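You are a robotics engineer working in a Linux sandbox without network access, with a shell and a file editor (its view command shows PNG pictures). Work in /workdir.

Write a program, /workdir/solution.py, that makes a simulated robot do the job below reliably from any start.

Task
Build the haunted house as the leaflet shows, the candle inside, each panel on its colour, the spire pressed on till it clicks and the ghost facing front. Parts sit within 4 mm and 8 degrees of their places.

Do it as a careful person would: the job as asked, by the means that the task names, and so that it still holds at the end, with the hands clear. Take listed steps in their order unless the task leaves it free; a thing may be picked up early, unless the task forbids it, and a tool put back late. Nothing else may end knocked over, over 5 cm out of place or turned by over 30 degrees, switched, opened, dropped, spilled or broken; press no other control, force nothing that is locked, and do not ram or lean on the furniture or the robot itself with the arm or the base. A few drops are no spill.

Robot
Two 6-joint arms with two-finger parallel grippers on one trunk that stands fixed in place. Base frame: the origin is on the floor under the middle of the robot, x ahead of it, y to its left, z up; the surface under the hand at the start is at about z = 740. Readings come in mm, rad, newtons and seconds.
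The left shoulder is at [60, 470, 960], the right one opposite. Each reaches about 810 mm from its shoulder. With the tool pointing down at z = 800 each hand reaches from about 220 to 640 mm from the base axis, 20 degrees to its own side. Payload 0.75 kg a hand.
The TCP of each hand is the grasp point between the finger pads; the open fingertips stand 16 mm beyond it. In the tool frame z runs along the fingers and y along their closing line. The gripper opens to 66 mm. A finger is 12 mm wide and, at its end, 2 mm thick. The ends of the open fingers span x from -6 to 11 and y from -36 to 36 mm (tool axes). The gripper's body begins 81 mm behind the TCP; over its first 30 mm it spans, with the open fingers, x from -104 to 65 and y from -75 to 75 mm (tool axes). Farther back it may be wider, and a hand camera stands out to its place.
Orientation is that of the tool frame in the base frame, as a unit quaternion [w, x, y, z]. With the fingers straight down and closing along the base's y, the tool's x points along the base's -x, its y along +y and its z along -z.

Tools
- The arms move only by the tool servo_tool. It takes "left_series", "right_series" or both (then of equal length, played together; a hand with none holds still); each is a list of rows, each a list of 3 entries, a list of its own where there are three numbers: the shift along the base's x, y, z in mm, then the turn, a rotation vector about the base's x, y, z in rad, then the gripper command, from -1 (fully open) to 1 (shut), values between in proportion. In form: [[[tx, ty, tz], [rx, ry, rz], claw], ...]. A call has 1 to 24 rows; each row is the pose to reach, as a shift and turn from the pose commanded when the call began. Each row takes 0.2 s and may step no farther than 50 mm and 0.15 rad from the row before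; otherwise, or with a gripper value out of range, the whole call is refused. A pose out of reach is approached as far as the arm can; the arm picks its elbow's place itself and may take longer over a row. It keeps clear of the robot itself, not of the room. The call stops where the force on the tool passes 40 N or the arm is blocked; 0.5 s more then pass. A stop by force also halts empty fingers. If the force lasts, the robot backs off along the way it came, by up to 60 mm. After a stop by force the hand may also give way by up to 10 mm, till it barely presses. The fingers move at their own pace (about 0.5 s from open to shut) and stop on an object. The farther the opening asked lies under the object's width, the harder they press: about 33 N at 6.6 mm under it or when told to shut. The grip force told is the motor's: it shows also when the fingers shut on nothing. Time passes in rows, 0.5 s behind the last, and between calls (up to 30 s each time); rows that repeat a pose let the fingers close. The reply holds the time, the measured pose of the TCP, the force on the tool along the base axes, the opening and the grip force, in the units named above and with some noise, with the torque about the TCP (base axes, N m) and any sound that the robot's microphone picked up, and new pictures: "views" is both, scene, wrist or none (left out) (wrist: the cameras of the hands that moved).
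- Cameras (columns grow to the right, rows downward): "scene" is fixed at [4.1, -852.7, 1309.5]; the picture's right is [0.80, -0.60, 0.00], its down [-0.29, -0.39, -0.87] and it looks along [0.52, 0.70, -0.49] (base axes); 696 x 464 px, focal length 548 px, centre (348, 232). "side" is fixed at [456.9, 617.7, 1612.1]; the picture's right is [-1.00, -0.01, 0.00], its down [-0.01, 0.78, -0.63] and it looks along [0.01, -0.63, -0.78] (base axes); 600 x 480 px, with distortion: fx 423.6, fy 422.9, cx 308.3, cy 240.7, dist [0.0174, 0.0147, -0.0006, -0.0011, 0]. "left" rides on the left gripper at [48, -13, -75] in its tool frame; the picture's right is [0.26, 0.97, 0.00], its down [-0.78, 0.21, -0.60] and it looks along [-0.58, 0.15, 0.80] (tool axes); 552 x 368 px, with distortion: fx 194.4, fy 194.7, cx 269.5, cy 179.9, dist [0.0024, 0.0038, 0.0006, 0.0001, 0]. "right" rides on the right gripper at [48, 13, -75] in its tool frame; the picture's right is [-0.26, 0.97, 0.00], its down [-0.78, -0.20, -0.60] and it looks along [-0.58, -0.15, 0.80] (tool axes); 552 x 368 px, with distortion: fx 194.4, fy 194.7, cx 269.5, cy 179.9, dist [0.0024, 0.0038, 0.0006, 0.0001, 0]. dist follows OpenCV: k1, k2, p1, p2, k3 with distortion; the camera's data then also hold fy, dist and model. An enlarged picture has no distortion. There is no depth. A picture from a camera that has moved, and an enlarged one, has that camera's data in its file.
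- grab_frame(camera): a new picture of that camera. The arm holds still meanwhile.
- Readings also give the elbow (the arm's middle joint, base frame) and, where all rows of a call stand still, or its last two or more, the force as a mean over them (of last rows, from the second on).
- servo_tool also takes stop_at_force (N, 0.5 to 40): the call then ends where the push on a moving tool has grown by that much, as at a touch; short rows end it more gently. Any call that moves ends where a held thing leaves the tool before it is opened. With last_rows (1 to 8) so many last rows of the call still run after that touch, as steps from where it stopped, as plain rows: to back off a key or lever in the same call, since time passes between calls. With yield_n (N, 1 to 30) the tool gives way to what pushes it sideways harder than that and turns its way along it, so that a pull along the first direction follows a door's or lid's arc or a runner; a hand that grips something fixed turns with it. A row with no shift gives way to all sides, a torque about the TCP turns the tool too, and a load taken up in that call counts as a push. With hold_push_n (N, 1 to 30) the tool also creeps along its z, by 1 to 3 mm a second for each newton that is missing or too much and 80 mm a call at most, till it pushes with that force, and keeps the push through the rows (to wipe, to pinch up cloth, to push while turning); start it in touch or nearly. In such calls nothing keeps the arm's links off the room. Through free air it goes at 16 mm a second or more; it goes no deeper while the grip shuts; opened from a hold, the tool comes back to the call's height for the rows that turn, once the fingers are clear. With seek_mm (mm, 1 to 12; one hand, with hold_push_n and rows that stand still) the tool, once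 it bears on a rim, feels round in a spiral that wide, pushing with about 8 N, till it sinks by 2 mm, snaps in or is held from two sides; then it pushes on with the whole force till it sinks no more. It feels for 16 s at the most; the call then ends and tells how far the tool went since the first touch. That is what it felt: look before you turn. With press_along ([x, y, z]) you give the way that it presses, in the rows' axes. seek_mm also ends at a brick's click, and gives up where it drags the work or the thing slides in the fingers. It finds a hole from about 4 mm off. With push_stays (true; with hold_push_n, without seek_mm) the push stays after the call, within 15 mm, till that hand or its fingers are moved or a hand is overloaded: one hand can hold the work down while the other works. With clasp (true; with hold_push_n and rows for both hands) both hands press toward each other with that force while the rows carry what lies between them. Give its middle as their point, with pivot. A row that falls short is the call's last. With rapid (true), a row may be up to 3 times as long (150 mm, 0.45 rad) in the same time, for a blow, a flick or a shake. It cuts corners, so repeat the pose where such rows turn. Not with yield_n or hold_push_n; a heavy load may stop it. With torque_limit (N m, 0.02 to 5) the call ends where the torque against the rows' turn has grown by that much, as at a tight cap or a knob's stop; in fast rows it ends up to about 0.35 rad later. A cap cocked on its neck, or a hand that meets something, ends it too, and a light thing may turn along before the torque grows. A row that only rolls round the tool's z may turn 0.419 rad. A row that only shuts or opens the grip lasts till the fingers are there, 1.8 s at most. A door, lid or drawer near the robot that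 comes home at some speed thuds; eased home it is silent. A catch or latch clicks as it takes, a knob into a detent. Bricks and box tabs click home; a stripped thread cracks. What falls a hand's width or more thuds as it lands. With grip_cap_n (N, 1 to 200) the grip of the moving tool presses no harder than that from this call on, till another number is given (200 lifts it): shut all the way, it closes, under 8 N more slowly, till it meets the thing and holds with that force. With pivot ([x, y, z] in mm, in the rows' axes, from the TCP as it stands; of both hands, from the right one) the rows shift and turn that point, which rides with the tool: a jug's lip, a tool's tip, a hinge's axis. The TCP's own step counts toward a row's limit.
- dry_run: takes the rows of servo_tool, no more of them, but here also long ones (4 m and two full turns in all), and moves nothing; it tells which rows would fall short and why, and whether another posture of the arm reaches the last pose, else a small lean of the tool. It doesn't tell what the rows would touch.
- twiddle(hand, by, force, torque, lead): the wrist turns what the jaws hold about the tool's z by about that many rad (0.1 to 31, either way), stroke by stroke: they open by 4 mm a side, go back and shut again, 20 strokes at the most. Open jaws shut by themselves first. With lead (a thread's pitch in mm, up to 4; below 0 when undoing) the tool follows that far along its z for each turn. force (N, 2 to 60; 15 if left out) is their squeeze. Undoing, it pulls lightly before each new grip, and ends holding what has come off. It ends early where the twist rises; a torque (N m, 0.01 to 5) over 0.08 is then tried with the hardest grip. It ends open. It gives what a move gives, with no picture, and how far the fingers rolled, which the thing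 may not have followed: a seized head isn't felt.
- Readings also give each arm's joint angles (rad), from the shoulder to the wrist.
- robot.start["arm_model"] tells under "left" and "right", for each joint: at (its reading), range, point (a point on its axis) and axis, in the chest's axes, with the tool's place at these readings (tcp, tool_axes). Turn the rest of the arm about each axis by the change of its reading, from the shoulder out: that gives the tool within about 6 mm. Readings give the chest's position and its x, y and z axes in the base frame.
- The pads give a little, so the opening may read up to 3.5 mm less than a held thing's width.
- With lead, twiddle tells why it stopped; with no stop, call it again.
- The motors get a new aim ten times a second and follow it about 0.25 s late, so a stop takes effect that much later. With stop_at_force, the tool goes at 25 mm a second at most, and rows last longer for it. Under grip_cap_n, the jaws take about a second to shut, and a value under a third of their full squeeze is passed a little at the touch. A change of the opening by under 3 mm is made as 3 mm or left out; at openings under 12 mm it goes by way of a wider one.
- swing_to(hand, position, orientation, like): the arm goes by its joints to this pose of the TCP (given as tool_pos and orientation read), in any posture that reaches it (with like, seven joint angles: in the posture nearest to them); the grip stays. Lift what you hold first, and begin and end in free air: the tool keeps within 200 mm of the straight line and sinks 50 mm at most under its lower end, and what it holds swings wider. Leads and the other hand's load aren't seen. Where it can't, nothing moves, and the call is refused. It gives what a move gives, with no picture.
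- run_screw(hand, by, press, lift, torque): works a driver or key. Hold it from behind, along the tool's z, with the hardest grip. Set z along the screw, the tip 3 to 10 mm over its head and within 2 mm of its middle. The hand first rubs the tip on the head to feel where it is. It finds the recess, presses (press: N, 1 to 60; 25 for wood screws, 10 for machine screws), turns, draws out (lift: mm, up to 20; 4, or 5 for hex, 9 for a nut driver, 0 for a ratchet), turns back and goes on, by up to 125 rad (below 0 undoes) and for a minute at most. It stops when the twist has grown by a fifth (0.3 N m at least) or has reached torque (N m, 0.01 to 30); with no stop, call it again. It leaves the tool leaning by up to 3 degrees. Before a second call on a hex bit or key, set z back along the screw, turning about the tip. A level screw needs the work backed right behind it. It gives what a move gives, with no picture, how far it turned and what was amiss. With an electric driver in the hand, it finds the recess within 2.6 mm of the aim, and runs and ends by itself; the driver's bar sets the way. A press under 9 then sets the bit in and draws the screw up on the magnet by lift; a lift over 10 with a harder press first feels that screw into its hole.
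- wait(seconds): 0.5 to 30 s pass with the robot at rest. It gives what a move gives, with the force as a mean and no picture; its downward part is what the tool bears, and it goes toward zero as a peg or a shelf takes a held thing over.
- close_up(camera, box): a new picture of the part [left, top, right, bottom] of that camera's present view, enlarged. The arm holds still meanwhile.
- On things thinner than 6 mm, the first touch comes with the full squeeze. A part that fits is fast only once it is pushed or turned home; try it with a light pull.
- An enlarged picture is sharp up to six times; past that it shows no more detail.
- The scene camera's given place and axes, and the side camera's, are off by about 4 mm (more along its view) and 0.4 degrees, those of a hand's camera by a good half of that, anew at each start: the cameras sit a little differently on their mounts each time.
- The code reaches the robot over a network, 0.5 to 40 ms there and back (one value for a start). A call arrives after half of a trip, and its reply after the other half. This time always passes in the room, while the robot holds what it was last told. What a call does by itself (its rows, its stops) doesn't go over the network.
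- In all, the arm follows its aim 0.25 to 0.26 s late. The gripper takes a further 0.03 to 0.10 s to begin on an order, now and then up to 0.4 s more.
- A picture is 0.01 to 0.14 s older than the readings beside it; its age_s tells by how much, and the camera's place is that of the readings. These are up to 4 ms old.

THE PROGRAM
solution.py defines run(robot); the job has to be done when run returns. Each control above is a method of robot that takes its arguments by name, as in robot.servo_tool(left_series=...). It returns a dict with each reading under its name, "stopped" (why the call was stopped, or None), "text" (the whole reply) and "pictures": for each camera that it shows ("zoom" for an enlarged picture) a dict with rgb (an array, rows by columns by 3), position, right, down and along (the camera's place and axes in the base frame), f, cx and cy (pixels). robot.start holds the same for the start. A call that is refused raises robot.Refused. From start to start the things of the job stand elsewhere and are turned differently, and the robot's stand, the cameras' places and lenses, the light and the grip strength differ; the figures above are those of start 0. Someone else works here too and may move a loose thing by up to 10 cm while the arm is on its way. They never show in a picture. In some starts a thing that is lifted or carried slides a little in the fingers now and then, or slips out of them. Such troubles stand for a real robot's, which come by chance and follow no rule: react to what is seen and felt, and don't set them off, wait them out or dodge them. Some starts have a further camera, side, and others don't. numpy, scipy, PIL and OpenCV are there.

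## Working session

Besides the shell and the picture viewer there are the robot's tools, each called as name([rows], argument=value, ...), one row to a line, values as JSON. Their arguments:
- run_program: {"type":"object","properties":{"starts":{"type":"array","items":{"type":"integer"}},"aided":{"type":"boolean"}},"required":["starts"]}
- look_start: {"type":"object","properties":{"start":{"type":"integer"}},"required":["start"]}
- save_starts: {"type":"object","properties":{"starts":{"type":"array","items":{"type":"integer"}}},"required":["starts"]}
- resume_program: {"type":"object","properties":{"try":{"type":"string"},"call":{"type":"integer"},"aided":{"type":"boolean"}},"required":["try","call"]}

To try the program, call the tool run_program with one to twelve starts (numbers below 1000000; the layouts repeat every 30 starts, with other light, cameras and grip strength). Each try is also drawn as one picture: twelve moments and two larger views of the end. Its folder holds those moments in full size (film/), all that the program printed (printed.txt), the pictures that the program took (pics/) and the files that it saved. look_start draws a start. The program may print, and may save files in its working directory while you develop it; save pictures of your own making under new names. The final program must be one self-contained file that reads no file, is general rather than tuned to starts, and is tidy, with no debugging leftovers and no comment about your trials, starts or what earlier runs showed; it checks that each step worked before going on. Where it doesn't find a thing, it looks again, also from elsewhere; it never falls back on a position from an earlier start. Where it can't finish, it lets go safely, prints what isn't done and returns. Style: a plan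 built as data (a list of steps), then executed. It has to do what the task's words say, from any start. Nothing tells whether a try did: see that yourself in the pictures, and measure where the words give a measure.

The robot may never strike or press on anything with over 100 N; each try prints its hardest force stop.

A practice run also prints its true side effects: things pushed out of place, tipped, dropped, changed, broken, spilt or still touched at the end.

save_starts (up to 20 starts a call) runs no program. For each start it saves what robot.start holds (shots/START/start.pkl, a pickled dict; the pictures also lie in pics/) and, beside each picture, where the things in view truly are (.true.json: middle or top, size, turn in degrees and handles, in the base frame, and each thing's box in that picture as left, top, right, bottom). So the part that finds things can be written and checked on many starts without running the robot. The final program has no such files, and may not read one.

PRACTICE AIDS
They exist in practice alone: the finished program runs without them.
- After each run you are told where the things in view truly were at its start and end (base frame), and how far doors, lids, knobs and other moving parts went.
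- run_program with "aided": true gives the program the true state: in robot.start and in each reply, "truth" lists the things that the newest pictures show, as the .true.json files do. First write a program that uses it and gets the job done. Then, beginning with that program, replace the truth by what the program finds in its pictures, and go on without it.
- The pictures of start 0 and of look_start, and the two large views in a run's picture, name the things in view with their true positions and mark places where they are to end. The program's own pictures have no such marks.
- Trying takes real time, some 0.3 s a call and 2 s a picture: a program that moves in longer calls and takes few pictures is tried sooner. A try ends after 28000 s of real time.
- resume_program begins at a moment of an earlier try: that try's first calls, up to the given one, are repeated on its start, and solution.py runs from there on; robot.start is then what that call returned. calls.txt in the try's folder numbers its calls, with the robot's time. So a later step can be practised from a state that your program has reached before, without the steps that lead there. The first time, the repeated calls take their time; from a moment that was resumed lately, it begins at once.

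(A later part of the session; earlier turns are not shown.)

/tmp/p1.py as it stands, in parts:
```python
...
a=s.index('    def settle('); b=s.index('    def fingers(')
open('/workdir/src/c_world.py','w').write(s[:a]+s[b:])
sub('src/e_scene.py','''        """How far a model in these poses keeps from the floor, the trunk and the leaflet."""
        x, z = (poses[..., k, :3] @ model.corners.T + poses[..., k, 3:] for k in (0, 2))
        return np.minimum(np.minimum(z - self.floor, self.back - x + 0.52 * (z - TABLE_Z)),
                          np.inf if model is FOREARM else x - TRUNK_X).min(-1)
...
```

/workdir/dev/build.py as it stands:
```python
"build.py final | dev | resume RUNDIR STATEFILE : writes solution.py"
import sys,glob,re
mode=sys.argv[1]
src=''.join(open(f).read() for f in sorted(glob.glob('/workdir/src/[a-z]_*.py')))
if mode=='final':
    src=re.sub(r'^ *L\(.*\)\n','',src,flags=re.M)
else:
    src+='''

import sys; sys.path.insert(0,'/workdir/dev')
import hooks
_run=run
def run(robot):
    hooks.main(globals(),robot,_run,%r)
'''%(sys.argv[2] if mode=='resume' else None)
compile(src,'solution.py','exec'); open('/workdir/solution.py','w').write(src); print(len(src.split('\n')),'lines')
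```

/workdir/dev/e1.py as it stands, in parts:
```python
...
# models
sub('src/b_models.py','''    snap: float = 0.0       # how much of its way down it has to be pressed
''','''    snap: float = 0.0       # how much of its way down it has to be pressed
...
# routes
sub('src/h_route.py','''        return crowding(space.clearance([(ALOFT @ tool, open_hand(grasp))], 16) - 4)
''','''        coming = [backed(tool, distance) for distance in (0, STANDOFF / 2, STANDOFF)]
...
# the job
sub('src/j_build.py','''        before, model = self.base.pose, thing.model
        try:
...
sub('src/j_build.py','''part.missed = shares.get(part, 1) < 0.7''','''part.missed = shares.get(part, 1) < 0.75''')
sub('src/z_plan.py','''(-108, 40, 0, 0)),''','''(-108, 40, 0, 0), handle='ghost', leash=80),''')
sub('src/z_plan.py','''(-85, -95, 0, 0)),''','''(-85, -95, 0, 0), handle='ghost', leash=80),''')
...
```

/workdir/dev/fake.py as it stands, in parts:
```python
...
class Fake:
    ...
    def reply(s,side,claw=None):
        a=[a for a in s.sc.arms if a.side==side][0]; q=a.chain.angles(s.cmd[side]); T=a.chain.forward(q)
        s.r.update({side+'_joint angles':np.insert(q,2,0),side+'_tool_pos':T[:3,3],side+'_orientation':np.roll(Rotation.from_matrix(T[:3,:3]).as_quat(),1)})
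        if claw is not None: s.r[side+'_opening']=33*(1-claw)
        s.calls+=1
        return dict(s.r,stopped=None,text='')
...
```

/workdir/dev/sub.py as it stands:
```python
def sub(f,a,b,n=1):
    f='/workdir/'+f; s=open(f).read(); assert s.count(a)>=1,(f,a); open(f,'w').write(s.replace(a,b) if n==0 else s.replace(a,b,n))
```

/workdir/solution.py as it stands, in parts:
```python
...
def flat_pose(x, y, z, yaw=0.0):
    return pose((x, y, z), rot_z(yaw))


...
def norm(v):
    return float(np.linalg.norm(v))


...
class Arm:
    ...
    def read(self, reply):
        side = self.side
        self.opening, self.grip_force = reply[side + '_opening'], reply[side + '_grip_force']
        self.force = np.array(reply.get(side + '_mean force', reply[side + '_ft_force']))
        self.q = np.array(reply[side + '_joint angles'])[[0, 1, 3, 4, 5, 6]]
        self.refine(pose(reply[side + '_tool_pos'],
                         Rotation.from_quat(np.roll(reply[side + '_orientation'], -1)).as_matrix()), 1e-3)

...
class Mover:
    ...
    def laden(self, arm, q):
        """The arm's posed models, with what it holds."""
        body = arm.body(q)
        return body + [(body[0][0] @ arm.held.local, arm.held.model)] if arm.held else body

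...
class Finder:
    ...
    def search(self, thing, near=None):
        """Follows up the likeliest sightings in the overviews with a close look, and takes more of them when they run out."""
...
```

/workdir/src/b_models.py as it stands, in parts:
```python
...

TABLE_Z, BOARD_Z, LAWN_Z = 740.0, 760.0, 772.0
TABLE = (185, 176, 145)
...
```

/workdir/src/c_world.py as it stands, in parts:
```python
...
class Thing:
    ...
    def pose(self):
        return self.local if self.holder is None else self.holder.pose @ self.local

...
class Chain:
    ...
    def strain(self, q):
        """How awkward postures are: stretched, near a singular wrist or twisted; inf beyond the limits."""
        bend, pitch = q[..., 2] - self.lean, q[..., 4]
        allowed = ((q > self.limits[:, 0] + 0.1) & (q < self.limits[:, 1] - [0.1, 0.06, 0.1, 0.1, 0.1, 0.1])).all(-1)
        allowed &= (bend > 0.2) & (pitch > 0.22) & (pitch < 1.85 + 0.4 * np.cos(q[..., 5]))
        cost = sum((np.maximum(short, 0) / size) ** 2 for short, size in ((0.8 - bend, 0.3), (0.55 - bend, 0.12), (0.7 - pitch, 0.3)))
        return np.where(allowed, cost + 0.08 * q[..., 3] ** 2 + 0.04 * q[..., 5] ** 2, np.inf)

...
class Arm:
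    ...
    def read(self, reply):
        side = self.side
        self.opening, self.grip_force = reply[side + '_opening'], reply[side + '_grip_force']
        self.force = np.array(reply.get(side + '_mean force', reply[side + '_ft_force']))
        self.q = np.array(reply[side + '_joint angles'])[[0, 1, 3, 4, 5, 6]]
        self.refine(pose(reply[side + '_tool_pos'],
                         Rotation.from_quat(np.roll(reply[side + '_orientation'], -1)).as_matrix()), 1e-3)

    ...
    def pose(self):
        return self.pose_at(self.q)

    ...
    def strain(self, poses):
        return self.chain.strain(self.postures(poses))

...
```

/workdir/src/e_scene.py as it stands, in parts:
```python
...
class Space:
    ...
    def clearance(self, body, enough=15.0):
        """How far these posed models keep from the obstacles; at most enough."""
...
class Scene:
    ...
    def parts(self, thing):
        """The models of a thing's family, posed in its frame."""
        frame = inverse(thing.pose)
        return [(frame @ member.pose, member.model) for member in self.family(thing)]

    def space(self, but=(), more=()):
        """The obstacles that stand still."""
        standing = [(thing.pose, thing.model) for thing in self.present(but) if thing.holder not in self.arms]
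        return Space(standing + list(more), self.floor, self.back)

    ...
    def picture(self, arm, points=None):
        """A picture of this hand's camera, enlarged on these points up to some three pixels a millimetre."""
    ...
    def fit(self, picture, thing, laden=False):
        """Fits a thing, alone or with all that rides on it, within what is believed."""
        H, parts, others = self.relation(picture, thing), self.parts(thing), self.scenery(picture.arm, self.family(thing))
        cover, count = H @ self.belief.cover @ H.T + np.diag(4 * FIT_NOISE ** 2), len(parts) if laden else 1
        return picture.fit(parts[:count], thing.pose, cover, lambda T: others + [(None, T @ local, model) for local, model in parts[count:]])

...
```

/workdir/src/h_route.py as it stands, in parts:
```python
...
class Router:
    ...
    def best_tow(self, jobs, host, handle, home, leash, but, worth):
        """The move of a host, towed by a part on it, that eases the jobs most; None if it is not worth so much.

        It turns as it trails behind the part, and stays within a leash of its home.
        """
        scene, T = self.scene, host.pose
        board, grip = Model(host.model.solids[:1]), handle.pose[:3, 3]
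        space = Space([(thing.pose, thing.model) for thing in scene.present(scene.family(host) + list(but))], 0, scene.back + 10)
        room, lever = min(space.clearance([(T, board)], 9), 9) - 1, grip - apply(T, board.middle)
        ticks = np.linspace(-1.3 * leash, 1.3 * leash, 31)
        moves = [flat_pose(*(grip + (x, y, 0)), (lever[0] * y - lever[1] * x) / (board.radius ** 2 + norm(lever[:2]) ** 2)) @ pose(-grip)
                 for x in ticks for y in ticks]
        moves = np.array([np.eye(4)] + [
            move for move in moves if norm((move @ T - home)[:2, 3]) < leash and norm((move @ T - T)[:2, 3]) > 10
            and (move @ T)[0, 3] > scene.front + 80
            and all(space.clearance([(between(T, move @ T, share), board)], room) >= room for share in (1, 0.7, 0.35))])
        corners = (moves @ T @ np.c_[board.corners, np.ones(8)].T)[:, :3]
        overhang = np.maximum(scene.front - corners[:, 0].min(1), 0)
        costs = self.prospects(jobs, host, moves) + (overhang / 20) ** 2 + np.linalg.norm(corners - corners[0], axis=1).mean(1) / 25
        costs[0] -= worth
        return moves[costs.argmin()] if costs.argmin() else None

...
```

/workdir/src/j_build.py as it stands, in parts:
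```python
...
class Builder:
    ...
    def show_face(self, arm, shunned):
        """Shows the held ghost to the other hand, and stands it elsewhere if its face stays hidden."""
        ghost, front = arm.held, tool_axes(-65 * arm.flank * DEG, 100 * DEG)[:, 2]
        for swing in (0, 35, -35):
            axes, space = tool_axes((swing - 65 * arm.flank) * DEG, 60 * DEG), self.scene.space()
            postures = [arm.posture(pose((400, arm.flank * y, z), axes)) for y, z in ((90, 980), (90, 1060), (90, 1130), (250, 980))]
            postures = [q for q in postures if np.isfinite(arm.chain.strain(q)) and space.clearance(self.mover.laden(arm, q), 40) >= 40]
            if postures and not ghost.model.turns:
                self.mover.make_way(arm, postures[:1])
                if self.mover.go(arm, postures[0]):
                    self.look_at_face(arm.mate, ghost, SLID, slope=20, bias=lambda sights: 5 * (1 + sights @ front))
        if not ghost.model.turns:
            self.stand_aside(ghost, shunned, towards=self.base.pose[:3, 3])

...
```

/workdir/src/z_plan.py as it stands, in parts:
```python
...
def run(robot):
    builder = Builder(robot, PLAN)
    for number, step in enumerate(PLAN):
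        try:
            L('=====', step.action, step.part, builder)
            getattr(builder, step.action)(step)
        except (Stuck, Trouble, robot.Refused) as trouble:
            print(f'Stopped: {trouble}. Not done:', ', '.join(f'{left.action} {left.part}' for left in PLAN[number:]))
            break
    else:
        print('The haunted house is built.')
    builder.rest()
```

```bash
cd /workdir; python dev/build.py final; cat > dev/lint.py <<'EOF'
import ast,re,collections,builtins
src=open('/workdir/solution.py').read(); tree=ast.parse(src)
words=collections.Counter(re.findall(r'[A-Za-z_][A-Za-z_0-9]*',re.sub(r'""".*?"""|#.*','',src,flags=0)))
defs=set()
for n in ast.walk(tree):
    if isinstance(n,(ast.FunctionDef,ast.ClassDef)): defs.add(n.name)
    elif isinstance(n,ast.Name) and isinstance(n.ctx,ast.Store): defs.add(n.id)
    elif isinstance(n,ast.Attribute) and isinstance(n.ctx,ast.Store): defs.add(n.attr)
    elif isinstance(n,ast.arg): defs.add(n.arg)
    elif isinstance(n,ast.alias): defs.add(n.asname or n.name)
loads={n.id for n in ast.walk(tree) if isinstance(n,ast.Name) and isinstance(n.ctx,ast.Load)}|{n.attr for n in ast.walk(tree) if isinstance(n,ast.Attribute) and isinstance(n.ctx,ast.Load)}
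print('never loaded:',sorted(d for d in defs if d not in loads and not d.startswith('__')))
print('undefined:',sorted({n.id for n in ast.walk(tree) if isinstance(n,ast.Name) and isinstance(n.ctx,ast.Load)}-defs-set(dir(builtins))-{n.name for n in ast.walk(tree) if isinstance(n,ast.ExceptHandler) and n.name}))
for f in ast.walk(tree):
    if isinstance(f,ast.FunctionDef):
        st={n.id for n in ast.walk(f) if isinstance(n,ast.Name) and isinstance(n.ctx,ast.Store)}|{a.arg for a in f.args.args}
        ld={n.id for n in ast.walk(f) if isinstance(n,ast.Name) and isinstance(n.ctx,ast.Load)}
        un=st-ld-{'_','self'}
        if un: print('unused in',f.name,un)
print('long',[(i+1,len(l)) for i,l in enumerate(src.split('\n')) if len(l)>135])
print([ (i+1,l.strip()) for i,l in enumerate(src.split('\n')) if re.search(r'\bopen\(|pickle|truth|\bL\(|print\(|import ',l)])
EOF
python dev/lint.py; cat src/d_see.py src/e_scene.py
```

```text
2626 lines
never loaded: ['LAWN_Z', '_', 'grip_force', 'inspect', 'run']
undefined: []
unused in survey {'step'}
unused in inspect {'step'}
long [(1186, 141), (1982, 137), (2495, 136)]
[(7, 'import contextlib'), (8, 'import functools'), (9, 'import heapq'), (10, 'import itertools'), (11, 'from dataclasses import dataclass'), (13, 'import cv2'), (14, 'import numpy as np'), (15, 'from scipy.spatial import ConvexHull'), (16, 'from scipy.spatial.transform import Rotation'), (2377, "print(f'{trouble}; trying again')"), (2587, 'print(trouble)'), (2621, "print(f'Stopped: {trouble}. Not done:', ', '.join(f'{left.action} {left.part}' for left in PLAN[number:]))"), (2624, "print('The haunted house is built.')")]


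# ---------------------------------------------------------------- seeing

def camera_pose(picture):
    u, _, v = np.linalg.svd(np.c_[picture['right'], picture['down'], picture['along']])
    return pose(picture['position'], u @ v)


def sample(image, pixels):
    shape = pixels.shape[:-1]
    flat = pixels.reshape(-1, 2).astype(np.float32)
    flat = np.pad(flat, ((0, -len(flat) % 1024), (0, 0))).reshape(-1, 1024, 2)
    values = cv2.remap(image, flat, None, cv2.INTER_LINEAR, borderMode=cv2.BORDER_REPLICATE)
    return values.reshape(flat.shape[0] * 1024, -1)[:int(np.prod(shape))].reshape(*shape, -1)


def thinned(chosen, most):
    """The numbers of the chosen ones; evenly spread where they are too many."""
    numbers = np.flatnonzero(chosen)
    return numbers[np.linspace(0, len(numbers) - 1, min(most, len(numbers))).astype(int)]


def cast(eye, rays, scenery):
    """For each ray the distance to what it meets first, that solid, its owner and its colour."""
    depth = np.where(rays[:, 2] < -0.05, (TABLE_Z - eye[2]) / np.minimum(rays[:, 2], -0.05), 1e4)
    solids, owners = np.zeros(len(rays), np.int64), np.zeros(len(rays), np.int64)
    colours = np.tile(log_colour(TABLE), (len(rays), 1))
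    for owner, T, model in scenery:
        origin, local = (eye - T[:3, 3]) @ T[:3, :3], rays @ T[:3, :3]
        for solid in model.solids if aimed_at(model, origin, local).any() else ():
            near = np.flatnonzero(aimed_at(solid, origin, local))
            if len(near):
                reach, normals = solid.hit(origin, local[near])
                first = reach < depth[near]
                at = near[first]
                depth[at], solids[at], owners[at] = reach[first], id(solid), id(owner)
                colours[at] = np.nan if solid.colour is None else solid.colour + shade(normals[first] @ T[2, :3])[:, None]
    return depth, solids, owners, colours


def aimed_at(body, origin, rays):
    """Which rays pass through the ball round a solid or a model."""
    to_middle = body.middle - origin
    tangent = to_middle @ to_middle - body.radius ** 2
    return rays @ to_middle > (np.sqrt(tangent) if tangent > 0 else -np.inf)


def shade(normal_z):
    return np.log(0.72 + 0.28 * normal_z)


class Picture:
    """An enlarged picture of a hand camera; it holds while that arm stays where it is."""

    def __init__(self, arm, data):
        self.arm, self.rgb = arm, data['rgb']
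        self.f, self.centre = data['f'], np.array([data['cx'], data['cy']]) - 0.5
        self.size = np.array(self.rgb.shape[1::-1])
        self.plain = self.rgb.astype(np.float32)
        self.log = np.log(cv2.GaussianBlur(self.plain, (0, 0), 0.6) + BLACK_LEVEL)
        self.soft = cv2.blur(self.log, (5, 5))
        arm.refine(camera_pose(data) @ inverse(arm.mount), 1e-4)

    @property
    def pose(self):
        return self.arm.pose @ self.arm.eye

    def pixels(self, seen):
        """Where points, given in the camera's frame, lie in the picture."""
        return self.centre + self.f * seen[..., :2] / np.maximum(seen[..., 2:], 1.0)

    def holds(self, pixels, margin=2):
        return ((pixels > margin) & (pixels < self.size - 1 - margin)).all(-1)

    def rays(self, pixels):
        return unit(np.c_[(pixels - self.centre) / self.f, np.ones(len(pixels))])

    def outline(self, parts, T, scenery, spacing=4.0, most=700):
        """Points on the edges that should show of these parts, which are posed in the frame T."""
        view = inverse(self.pose) @ T
        ends, ids = [], []
        for local, model in parts:
            eye = inverse(view @ local)[:3, 3]
            for solid in model.solids:
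                if solid.sharp:
                    facing = np.einsum('ijk,ik->ij', solid.normals, unit(eye - solid.ends[:, 0]))
                    rim = (facing[:, 0] > 0) != (facing[:, 1] > 0)
                    crease = (facing.min(1) > 0.05) & (np.abs(np.diff(solid.normals @ (T @ local)[2, :3])[:, 0]) > 0.8)
                    ends.append(apply(local, solid.ends[rim | crease]))
                    ids += [id(solid)] * len(ends[-1])
        ends, ids = np.concatenate(ends), np.array(ids)
        drawn = np.clip(self.pixels(apply(view, ends)), -self.size, 2 * self.size)
        lengths = np.linalg.norm(drawn[:, 1] - drawn[:, 0], axis=1)
        marks = np.arange(spacing / 2, lengths.sum(), spacing)
        which = np.searchsorted(lengths.cumsum(), marks)
        share = ((lengths.cumsum()[which] - marks) / lengths[which])[:, None]
        edges = Edges(ends[which, 0] * share + ends[which, 1] * (1 - share), unit(ends[which, 1] - ends[which, 0]), ids[which])
        pixels, _, seen = edges.drawn(self, view)
        edges = edges.only(thinned(self.holds(pixels, 4) & (seen[:, 2] > 15), 2 * most))
        if not len(edges):
            return edges
        pixels, normals, seen = edges.drawn(self, view)
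        probes = (pixels + np.array([-0.3, 0.3, -2.0, 2.0])[:, None, None] * normals).reshape(-1, 2)
        scenery = scenery(T) + [(parts, T @ local, model) for local, model in parts]
        met = cast(self.pose[:3, 3], self.rays(probes) @ self.pose[:3, :3].T, scenery)
        depth, solids, owners, colours = (a.reshape(4, len(pixels), *a.shape[1:]) for a in met)
        ground = self.pose[:3, 3] + self.rays(pixels) @ self.pose[:3, :3].T * depth[..., None]
        unknown = np.isnan(colours[..., 0]) | (solids == 0) & ((np.abs(ground[..., 0] - 460) > 190) | (np.abs(ground[..., 1]) > 600))
        colours[unknown] = sample(self.soft, pixels + np.array([-6.0, 6, -6, 6])[:, None, None] * normals)[unknown] - self.arm.balance
        reach = np.linalg.norm(seen, axis=1)
        in_view = (solids[:2] == edges.solids).any(0) & (depth[:2].min(0) > reach - 3 - reach / self.f * 6)
        in_view &= (depth[2:] > reach - 3 - reach / self.f * 25).all(0) | (owners[2:] == id(parts)).all(0)
        edges.steps = colours[3] - colours[2]
        steady = np.abs(edges.steps - (colours[1] - colours[0])).max(1) < 0.45
        plain = (np.linalg.norm(edges.steps, axis=1) > 0.12) | (edges.steps.std(1) > 0.02)
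        return edges.only(thinned(in_view & steady & plain, most))

    def strength(self, edges, before, after):
        """How well the colour steps from before to after agree with those that the edges should show."""
        expected = edges.steps[:, None]
        step = after - before
        light, expected_light = step.mean(-1), expected.mean(-1)
        tint = expected - expected_light[..., None]
        tint_size = np.linalg.norm(tint, axis=-1)
        by_tint = (step * tint).sum(-1) / np.maximum(tint_size, 0.08)
        sure = np.clip(np.abs(expected_light) / 0.35 - 0.6, 0, 1)
        by_light = sure * light * np.sign(expected_light) + (1 - sure) * 0.4 * np.abs(light)
        return (2 * by_tint + by_light) / (2 * tint_size + np.abs(expected_light) + 0.15)

    def responses(self, edges, view, reach, stride):
        """The edges' strength at steps along their normals."""
        pixels, normals, _ = edges.drawn(self, view)
        count = int(np.ceil(reach / stride))
        half = max(1, int(round(1.0 / stride)))
        steps = np.arange(-count - half, count + half + 1) * stride
        spots = pixels[:, None] + steps[None, :, None] * normals[:, None]
        along = normals[:, None, ::-1] * [1, -1]
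        profile = sum(sample(self.log, spots + k * along) for k in (-1.3, 0, 1.3)) / 3
        response = self.strength(edges, profile[:, :-2 * half], profile[:, 2 * half:])
        return steps[half:-half], response * self.holds(spots[:, half:-half], 1)

    def crossing(self, edges, view, near):
        """Where, close to these offsets along the normals, the colour is halfway between both sides."""
        pixels, normals, _ = edges.drawn(self, view)
        steps = np.arange(-4, 5) * 0.5
        spots = pixels[:, None] + (near[:, None] + steps)[..., None] * normals[:, None]
        along = normals[:, None, ::-1] * [1, -1]
        profile = sum(sample(self.plain, spots + k * along) for k in (-1.3, 0, 1.3)) / 3
        change = profile[:, -1] - profile[:, 0]
        slope = np.maximum((np.diff(profile, axis=1) * change[:, None]).sum(-1), 0) ** 2 + 1e-9
        return near + (slope * (steps[1:] - 0.25)).sum(1) / slope.sum(1)

    def fit(self, parts, T, cover, scenery):
        """Fits the parts as one body, from pose T with this covariance in that frame; scenery(T) tells what else is there."""
        camera = inverse(self.pose)
        edges = self.outline(parts, T, scenery)
        if len(edges) < 12:
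            return Fit(T)
        J = edges.gradient(self, camera @ T)
        doubt = np.sqrt(np.einsum('ij,jk,ik->i', J, cover, J))
        reach = float(np.clip(3 * np.percentile(doubt, 80), 4, 90))
        x, prior = self.vote(edges, camera @ T, cover, reach), np.linalg.inv(cover + 1e-10 * np.eye(6))
        for turn, width in enumerate([min(max(reach / 4, 3), 10), min(max(reach / 8, 2.5), 5), 2.5, 2, 2]):
            if turn in (0, 3) and np.abs(J @ x).max() > 1.5:
                edges = self.outline(parts, T @ from_twist(x), scenery)
                if len(edges) < 12:
                    return Fit(T)
            view = camera @ T @ from_twist(x)
            J = edges.gradient(self, view)
            steps, response = self.responses(edges, view, width + 1, 0.5)
            peaks = (response[:, 1:-1] >= response[:, :-2]) & (response[:, 1:-1] > response[:, 2:])
            rating = np.minimum(response[:, 1:-1], 0.7) * peaks * np.exp(-0.5 * (steps[1:-1] / width) ** 2)
            best = rating.argmax(1)
            power = (response[:, 1:-1] * peaks)[np.arange(len(edges)), best]
            offsets, sure = self.crossing(edges, view, steps[best + 1]), np.clip(power / 0.15 - 0.6, 0, 1)
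            step = np.zeros(6)
            for _ in range(4):
                miss = offsets - J @ step
                weights = sure / (1 + (miss / (0.45 * width)) ** 2) ** 2
                information = (J.T * weights) @ J / EDGE_NOISE ** 2
                step = np.linalg.solve(information + prior, (J.T * weights) @ offsets / EDGE_NOISE ** 2 - prior @ x)
            x = to_twist(from_twist(x) @ from_twist(step))
        good = (sure > 0.4) & (np.abs(miss) < np.maximum(1.3, 0.6 * self.f / edges.drawn(self, view)[2][:, 2]))
        measured = x + np.linalg.lstsq(information, prior @ x, rcond=1e-9)[0]
        contrast = np.minimum((edges.steps ** 2).sum(1), 0.3) * (edges.steps.std(1) > 1e-6)
        share = np.average(good, weights=contrast + 0.01)
        return Fit(T @ from_twist(x), measured, information, share, int(good.sum()), float(x @ prior @ x), edges, good)

    def vote(self, edges, view, cover, reach):
        """The twist, among those that the covariance allows, that lays most edges on the picture's."""
        J = edges.gradient(self, view)
        few = thinned(np.ones(len(edges)), 220)
        stride = max(1.0, reach / 30)
        steps, response = self.responses(edges.only(few), view, reach * 1.3, stride)
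        response = np.clip(response, -0.15, 0.45).astype(np.float32)
        values, vectors = np.linalg.eigh(cover)
        root = vectors * np.sqrt(np.maximum(values, 0))
        lever = J[few] @ root
        random = np.random.default_rng(1)
        guesses = np.zeros((1, 6))
        for blur, size in ((reach / 8, 1.2), (reach / 14, 0.45), (reach / 28, 0.2), (0, 0.07)):
            table = cv2.dilate(response, np.ones((1, 2 * int(blur / stride) + 1), np.uint8))
            trials = np.r_[guesses, np.repeat(guesses, 2400 // len(guesses), 0) + size * random.normal(size=(2400, 6))]
            at = np.rint((trials @ lever.T - steps[0]) / stride).astype(int).clip(0, len(steps) - 1)
            scores = table[np.arange(len(few)), at].mean(1) - 0.002 * (trials ** 2).sum(1)
            guesses = trials[np.argsort(-scores)[:24]]
        return root @ guesses[0]


EDGE_NOISE = 1.5


@dataclass
class Edges:
    points: np.ndarray
    directions: np.ndarray
    solids: np.ndarray
    steps: np.ndarray = None    # the change of colour across each one

    def __len__(self):
        return len(self.points)

    def only(self, which):
        return Edges(*(None if a is None else a[which] for a in vars(self).values()))

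    def drawn(self, picture, view):
        """Their pixels, their normals in the picture and their places in the camera's frame."""
        seen = apply(view, self.points)
        pixels = picture.pixels(seen)
        along = unit(picture.pixels(seen + 0.1 * self.directions @ view[:3, :3].T) - pixels)
        return pixels, along[:, ::-1] * [-1, 1], seen

    def gradient(self, picture, view):
        """How a twist of the thing moves each edge along its normal, in pixels."""
        _, normals, seen = self.drawn(picture, view)
        g = picture.f / seen[:, 2:] * np.c_[normals, -(normals * seen[:, :2]).sum(1) / seen[:, 2]] @ view[:3, :3]
        return np.c_[g, np.cross(self.points, g)]


@dataclass
class Fit:
    pose: np.ndarray
    twist: np.ndarray = None
    information: np.ndarray = None
    share: float = 0.0
    count: int = 0
    surprise: float = 0.0
    edges: Edges = None
    good: np.ndarray = None

    def sound(self, expected=False):
        """Whether it can be trusted; a few edges do for a thing that shows just where it was expected."""
        return self.surprise < 30 and (self.share >= 0.55 and self.count >= 20 or expected and self.share > 0.85 and self.count >= 12)


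# ---------------------------------------------------------------- the scene

class Space:
    """Obstacles: some posed models, a floor, the robot's stand and the leaflet leaning back behind the things."""

    def __init__(self, posed, floor=TABLE_Z, back=np.inf):
        self.points = np.concatenate([np.zeros((0, 3))] + [apply(T, model.cloud) for T, model in posed]).T
        self.broad = [(inverse(T), solid) for T, model in posed for solid in model.solids if solid.radius > 60]
        self.floor, self.back = floor, back

    def leeway(self, poses, model):
        """How far a model in these poses keeps from the floor, the leaflet and the robot's stand and shoulders."""
        x, y, z = (poses[..., k, :3] @ model.corners.T + poses[..., k, 3:] for k in range(3))
        rooms = [z - self.floor, self.back - x + 0.52 * (z - TABLE_Z), np.maximum(x - 180, z - 865),
                 np.maximum(np.hypot(x - 60, np.abs(y) - 470) - 85, z - 1005), x - 60 + 1000 * (model is FOREARM)]
        return np.min(rooms, axis=0).min(-1)

    def clearance(self, body, enough=15.0):
        """How far these posed models keep from the obstacles; at most enough."""
        least = enough
        for T, model in body:
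            corners = apply(T, model.corners)
            low, high = corners.min(0), corners.max(0)
            least = min(least, self.leeway(T, model))
            near = ((self.points > low[:, None] - least) & (self.points < high[:, None] + least)).all(0)
            if near.any():
                near = T[:3, :3].T @ (self.points[:, near] - T[:3, 3:])
                for solid in model.solids:
                    close = (np.abs(near - solid.middle[:, None]) < solid.half[:, None] + least).all(0)
                    if close.any():
                        least = min(least, solid.distance(near[:, close].T).min())
                for view, solid in self.broad:
                    least = min(least, solid.distance(apply(view, corners)).min())
            if least < 0:
                break
        return least


TABLE_X, TABLE_Y = (185, 740), (-680, 680)
FIT_NOISE = spread(0.15, 0.15, 0.06, 0.06)
IN_RACK = spread(0.7, 0.4, 2.2, 2)


class Scene:
    """The arms and the things, and looking at them."""

    def __init__(self, robot):
        self.robot, self.belief = robot, Belief()
        self.arms = [Arm(robot, self.belief, side) for side in ('left', 'right')]
        self.arms[0].mate, self.arms[1].mate = self.arms[::-1]
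        self.things = {name: Thing(self.belief, name, model) for name, model in kit().items()}
        self.floor, self.front, self.back = TABLE_Z + 145, TABLE_X[0], np.inf
        for rack, parts in RACKED.items():
            for name, place in parts.items():
                self.things[name].put(self.things[rack], pose(place), IN_RACK)
                self.things[name].haunts[self.things[rack]] = pose(place)
        self.things['ghost'].haunts[self.things['post rack']] = pose(SPARE_HOLE)

    def present(self, but=()):
        return [thing for thing in self.things.values() if thing.found and thing not in but]

    def family(self, thing):
        """The thing and all that rides on it."""
        children = [child for child in self.things.values() if child.placed and child.holder is thing]
        return [thing] + [member for child in children for member in self.family(child)]

    def parts(self, thing):
        """The models of a thing's family, posed in its frame."""
        frame = inverse(thing.pose)
        return [(frame @ member.pose, member.model) for member in self.family(thing)]

    def space(self, but=(), more=()):
        """The obstacles that stand still."""
        standing = [(thing.pose, thing.model) for thing in self.present(but) if thing.holder not in self.arms]
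        return Space(standing + list(more), self.floor, self.back)

    def scenery(self, viewer, but=()):
        other = viewer.mate
        return ([(thing, thing.pose, thing.model) for thing in self.present(but)] + [(other, *limb) for limb in other.body(other.q)]
                + [(viewer, viewer.pose, fingers_model(round(viewer.opening)))])

    def picture(self, arm, points=None):
        """A picture of this hand's camera, enlarged on these points up to some three pixels a millimetre."""
        lens = arm.lens
        size = np.array(lens['rgb'].shape[1::-1])
        low, high = np.zeros(2), size
        if points is not None:
            seen = apply(inverse(arm.pose @ arm.eye), points)
            pixels = np.clip([lens['cx'], lens['cy']] + lens['f'] * seen[:, :2] / np.maximum(seen[:, 2:], 5), 0, size)
            least = max(1 / 6, lens['f'] / max(seen[:, 2].mean(), 5) / 3)
            extent = size * min(max(((np.ptp(pixels, axis=0) + 16) / size).max(), least), 1)
            low = np.clip((pixels.min(0) + pixels.max(0) - extent) / 2, 0, size - extent)
            high = low + extent
        box = [int(round(v)) for v in (*low, *high)]
        return Picture(arm, self.robot.close_up(camera=arm.side, box=box)['pictures']['zoom'])

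    def relation(self, picture, thing):
        """How the filter's errors move the thing against the camera, in its own frame."""
        return adjoint(inverse(thing.pose)) @ (thing.jacobian() - picture.arm.jacobian(of_camera=True))

    def fit(self, picture, thing, laden=False):
        """Fits a thing, alone or with all that rides on it, within what is believed."""
        H, parts, others = self.relation(picture, thing), self.parts(thing), self.scenery(picture.arm, self.family(thing))
        cover, count = H @ self.belief.cover @ H.T + np.diag(4 * FIT_NOISE ** 2), len(parts) if laden else 1
        return picture.fit(parts[:count], thing.pose, cover, lambda T: others + [(None, T @ local, model) for local, model in parts[count:]])

    def take(self, picture, thing, fit):
        """Takes a fit into the filter. A model's size is a little off, which tells most along the view."""
        points = fit.edges.points[fit.good]
        middle, size = points.mean(0), max(4 * points.std(0).max(), 10)
        ray = middle - (inverse(thing.pose) @ picture.pose)[:3, 3]
        noise = np.diag(FIT_NOISE ** 2 + np.r_[0, 0, 0, [(0.4 / size) ** 2] * 3])
        noise[:3, :3] += np.outer(ray, ray) * (0.3 / size) ** 2
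        shift = adjoint(pose(middle))
        self.belief.correct(self.relation(picture, thing), fit.twist, fit.information,
                            shift @ noise @ shift.T * (1 + 10 * max(0.95 - fit.share, 0)) ** 2)
```

```bash
cd /workdir; cat src/f_move.py
```

```text
# ---------------------------------------------------------------- getting about

LEVERS = np.array([560.0, 560.0, 460.0, 330.0, 330.0, 330.0])
MARGIN = 22.0
STEPS = np.array([step for step in itertools.product((-1, 0, 1), repeat=3) if any(step)])


def joint_line(start, goal, step):
    count = int(norm((goal - start) * LEVERS) / step) + 1
    return list(np.linspace(start, goal, count + 1)[1:])


def lift(q):
    """A change of the joints that raises the hand."""
    return np.array([0, -1, 0.35, 0, 0.4 * np.cos(q[3]), 0])


@functools.lru_cache(None)
def views():
    """Ways to look at a point: each line of sight, and the tool's axes for a dozen ways to hold the camera on it."""
    angles = np.array(list(itertools.product(range(0, 360, 15), (10, 22, 35, 48, 62, 76)))) * DEG
    sights = np.array([tool_axes(heading, np.pi / 2 - slope) for heading, slope in angles])
    holds = np.array([rot_z(roll) @ rot_y(pitch) @ rot_x(aside)
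                      for roll in (-0.7, 0, 0.7) for pitch, aside in ((0.08, 0), (0.26, 0), (0.17, -0.45), (0.17, 0.45))])
    return sights[:, :, 2], sights[:, None] @ holds


class Mover:
    """Takes the arms through free air, and finds places to look from."""

    def __init__(self, scene):
        self.scene = scene
        self.random = np.random.default_rng(2)

    def laden(self, arm, q):
        """The arm's posed models, with what it holds."""
        body = arm.body(q)
        return body + [(body[0][0] @ arm.held.local, arm.held.model)] if arm.held else body

    def space_for(self, arm, more=()):
        other = arm.mate
        return self.scene.space(more=self.laden(other, other.q) + list(more))

    def escape(self, arm, start, space, wanted):
        """Readings that lead from a posture out into free air, never nearer to anything than at first; or None."""
        T, first = arm.pose_at(start), space.clearance(self.laden(arm, start), wanted)
        queue, seen, most, best = [(0, (0, 0, 0), first, [start])], {(0, 0, 0)}, MARGIN + 3, None
        while queue and len(seen) < 900 and most < wanted:
            _, cell, room, path = heapq.heappop(queue)
            if room > most:
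                most, best = room, path
            for step in set(map(tuple, cell + STEPS)) - seen if most < wanted else ():
                seen.add(step)
                shift = 10.0 * np.array(step)
                q = arm.chain.within(arm.posture(pose(shift) @ T))
                room = space.clearance(self.laden(arm, q), wanted)
                if room > min(first - 1.5, 12) and norm((q - path[-1]) * LEVERS) < 150:
                    heapq.heappush(queue, (0.12 * norm(shift) + 0.06 * shift @ (T[:3, 2] - UP) - room, step, room, path + [q]))
        return best

    def cross(self, arm, start, goal, space):
        """Corners of a way between two postures in free air, or None; a tree grows from each until they meet."""
        def advance(a, b):
            for q in joint_line(a, b, 20):
                if space.clearance(self.laden(arm, q), MARGIN) < MARGIN:
                    break
                a = q
            return a

        def grow(tree, target):
            branch = min(tree, key=lambda branch: norm((branch[-1] - target) * LEVERS))
            tree.append(branch + [advance(branch[-1], target)])
            return tree[-1]

        trees = [[start]], [[goal]]
        for k in range(300):
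            size = min(0.012 * k, 0.4) * self.random.random()
            near = start + (goal - start) * self.random.choice([0, 1, self.random.random()])
            target = near + size * (self.random.uniform(0, 3) * lift(near) + self.random.normal(size=6) * (k > 8))
            one = grow(trees[k % 2], arm.chain.within(target) if k else start)
            two = grow(trees[1 - k % 2], one[-1])
            if np.allclose(one[-1], two[-1]):
                rest = two + one[-2::-1] if k % 2 else one + two[-2::-1]
                corners = [rest.pop(0)]
                while rest:
                    far = next((n for n in range(len(rest) - 1, 0, -1) if np.allclose(advance(corners[-1], rest[n]), rest[n])), 0)
                    corners, rest = corners + [rest[far]], rest[far + 1:]
                return corners
        return None

    def way(self, arm, goal):
        """Readings that lead to the goal without touching anything, closer together near obstacles; or None."""
        space = self.space_for(arm)
        for room in (MARGIN + 4, 55):
            back = space.clearance(self.laden(arm, goal), 1) >= 1 and self.escape(arm, goal, space, room)
            out = back and self.escape(arm, arm.q, space, room)
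            if not out:
                break
            corners = self.cross(arm, out[-1], back[-1], space)
            if corners:
                path = [q for a, b in zip(corners, corners[1:]) for q in joint_line(a, b, 21)]
                path = [q for k, q in enumerate(path, 1 - len(path)) if k % 2 == 0 or space.clearance(self.laden(arm, q), 30) < 30]
                return out[1:] + path + back[-2::-1]
        return None

    def go(self, arm, goal):
        """Goes to these readings; False if there is no free way."""
        for _ in range(3):
            path = self.way(arm, goal)
            if path is None:
                return False
            if arm.follow(path):
                if not arm.in_step:
                    arm.get_in_step()
                return True
        raise Trouble(f'the {arm.side} arm was stopped on its way')

    def travel(self, arm, goal, alone=False):
        """Goes to these readings; the other arm makes way if it has to and may."""
        if not self.go(arm, goal):
            if alone:
                raise Trouble(f'the {arm.side} arm finds no free way')
            self.park(arm.mate)
            self.travel(arm, goal, alone=True)

    def park(self, arm):
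        home = pose((330, arm.flank * 430, 1080), tool_axes(0, 0.15))
        self.travel(arm, arm.posture(home), alone=True)

    def make_way(self, arm, postures):
        """Parks the other arm if it is near this arm's coming postures."""
        other = arm.mate
        space = Space(self.laden(other, other.q))
        if any(space.clearance(arm.body(q), 60) < 60 for q in postures):
            self.park(other)

    def vantage(self, arm, points, distance, slope=40, bias=None, unlike=(), obstacles=(), through=()):
        """Readings from which the hand's camera sees these points well, or None.

        It prefers to look down by the slope (degrees), along lines with a low bias, from postures unlike the given
        ones. It keeps clear of further obstacles, and the things named in through do not count as hiding the points.
        """
        sights, axes = views()
        reaches = distance * np.array([0.7, 1.0, 1.35, 1.8])
        eyes = points.mean(0) - sights[:, None] * reaches[:, None]
        poses = np.tile(np.eye(4), (*eyes.shape[:2], axes.shape[1], 1, 1))
        poses[..., :3, :3] = axes[:, None]
        poses[..., :3, 3] = eyes[:, :, None] - (axes @ arm.eye[:3, 3])[:, None]
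        q = arm.chain.angles(poses)
        cost = 0.6 * arm.strain(poses) + 1.5 * np.abs(np.log(reaches / distance))[:, None]
        cost += ((np.arcsin(-sights[:, 2]) / DEG - slope) / 30)[:, None, None] ** 2
        cost += np.linalg.norm((q - arm.q) * LEVERS, axis=-1) / 2500
        if bias:
            cost += bias(sights)[:, None, None]
        for posture in unlike:
            cost += 3 * np.exp(-((q - posture) ** 2 @ [6, 6, 3, 1, 1.5, 1]))
        space = self.space_for(arm, obstacles)
        open_ = np.isfinite(cost)
        cost[open_] += np.where(space.leeway(poses[open_], hand_model(round(arm.opening))) > 35, 0, np.inf)
        cameras = poses[open_] @ arm.eye
        seen = (points - cameras[:, None, :3, 3]) @ cameras[:, :3, :3]
        u, v = (seen[..., :2] / np.maximum(seen[..., 2:], 1)).transpose(2, 0, 1)
        cost[open_] += 4 * ((np.abs(u) > 1.3) | (v < -0.85) | (v > -0.2)).mean(1)
        scenery = [entry for entry in self.scene.scenery(arm, through) if entry[0] is not arm]
        scenery += [(None, T, model) for T, model in obstacles]
        traced = set()
        for _ in range(400):
            best = np.unravel_index(cost.argmin(), cost.shape)
            if not np.isfinite(cost[best]):
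                return None
            if best[:2] in traced:
                posture = arm.posture(poses[best])
                if space.clearance(self.laden(arm, posture), 35) >= 35:
                    return posture
                cost[best] = np.inf
            else:
                traced.add(best[:2])
                rays = points - eyes[best[:2]]
                cost[best[:2]] += 6 * (cast(eyes[best[:2]], unit(rays), scenery)[0] < np.linalg.norm(rays, axis=1) - 4).mean()
        return None

    def watch(self, arm, points, distance, **wishes):
        """Goes to a vantage; False if there is none to be reached."""
        posture = self.vantage(arm, points, distance, **wishes)
        return posture is not None and self.go(arm, posture)
```

```bash
cd /workdir; cat > /tmp/ed.py <<'EOF'
import sys; sys.path.insert(0,'/workdir/dev')
from sub import sub
sub('src/b_models.py','TABLE_Z, BOARD_Z, LAWN_Z = 740.0, 760.0, 772.0','TABLE_Z, BOARD_Z = 740.0, 760.0')
sub('src/c_world.py',"self.opening, self.grip_force = reply[side + '_opening'], reply[side + '_grip_force']","self.opening = reply[side + '_opening']")
sub('src/e_scene.py','''        return picture.fit(parts[:count], thing.pose, cover, lambda T: others + [(None, T @ local, model) for local, model in parts[count:]])''',
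'''        return picture.fit(parts[:count], thing.pose, cover,
                           lambda T: others + [(None, T @ local, model) for local, model in parts[count:]])''')
sub('src/h_route.py','''        moves = [flat_pose(*(grip + (x, y, 0)), (lever[0] * y - lever[1] * x) / (board.radius ** 2 + norm(lever[:2]) ** 2)) @ pose(-grip)
                 for x in ticks for y in ticks]''','''        inertia = board.radius ** 2 + norm(lever[:2]) ** 2
        moves = [flat_pose(*(grip + (x, y, 0)), (lever[0] * y - lever[1] * x) / inertia) @ pose(-grip) for x in ticks for y in ticks]''')
sub('src/j_build.py','''            postures = [q for q in postures if np.isfinite(arm.chain.strain(q)) and space.clearance(self.mover.laden(arm, q), 40) >= 40]''',
'''            postures = [q for q in postures
                        if np.isfinite(arm.chain.strain(q)) and space.clearance(self.mover.laden(arm, q), 40) >= 40]''')
sub('src/z_plan.py','except (Stuck, Trouble, robot.Refused) as trouble:','except (Stuck, Trouble, ValueError, robot.Refused) as trouble:')
EOF
python /tmp/ed.py; python dev/build.py final; python dev/lint.py; rm -rf src_bak10; cp -r src src_bak10; cp solution.py dev/final_035.py
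```

```text
2628 lines
never loaded: ['_', 'inspect', 'run']
undefined: []
unused in survey {'step'}
unused in inspect {'step'}
long []
[(7, 'import contextlib'), (8, 'import functools'), (9, 'import heapq'), (10, 'import itertools'), (11, 'from dataclasses import dataclass'), (13, 'import cv2'), (14, 'import numpy as np'), (15, 'from scipy.spatial import ConvexHull'), (16, 'from scipy.spatial.transform import Rotation'), (2378, "print(f'{trouble}; trying again')"), (2589, 'print(trouble)'), (2623, "print(f'Stopped: {trouble}. Not done:', ', '.join(f'{left.action} {left.part}' for left in PLAN[number:]))"), (2626, "print('The haunted house is built.')")]
```

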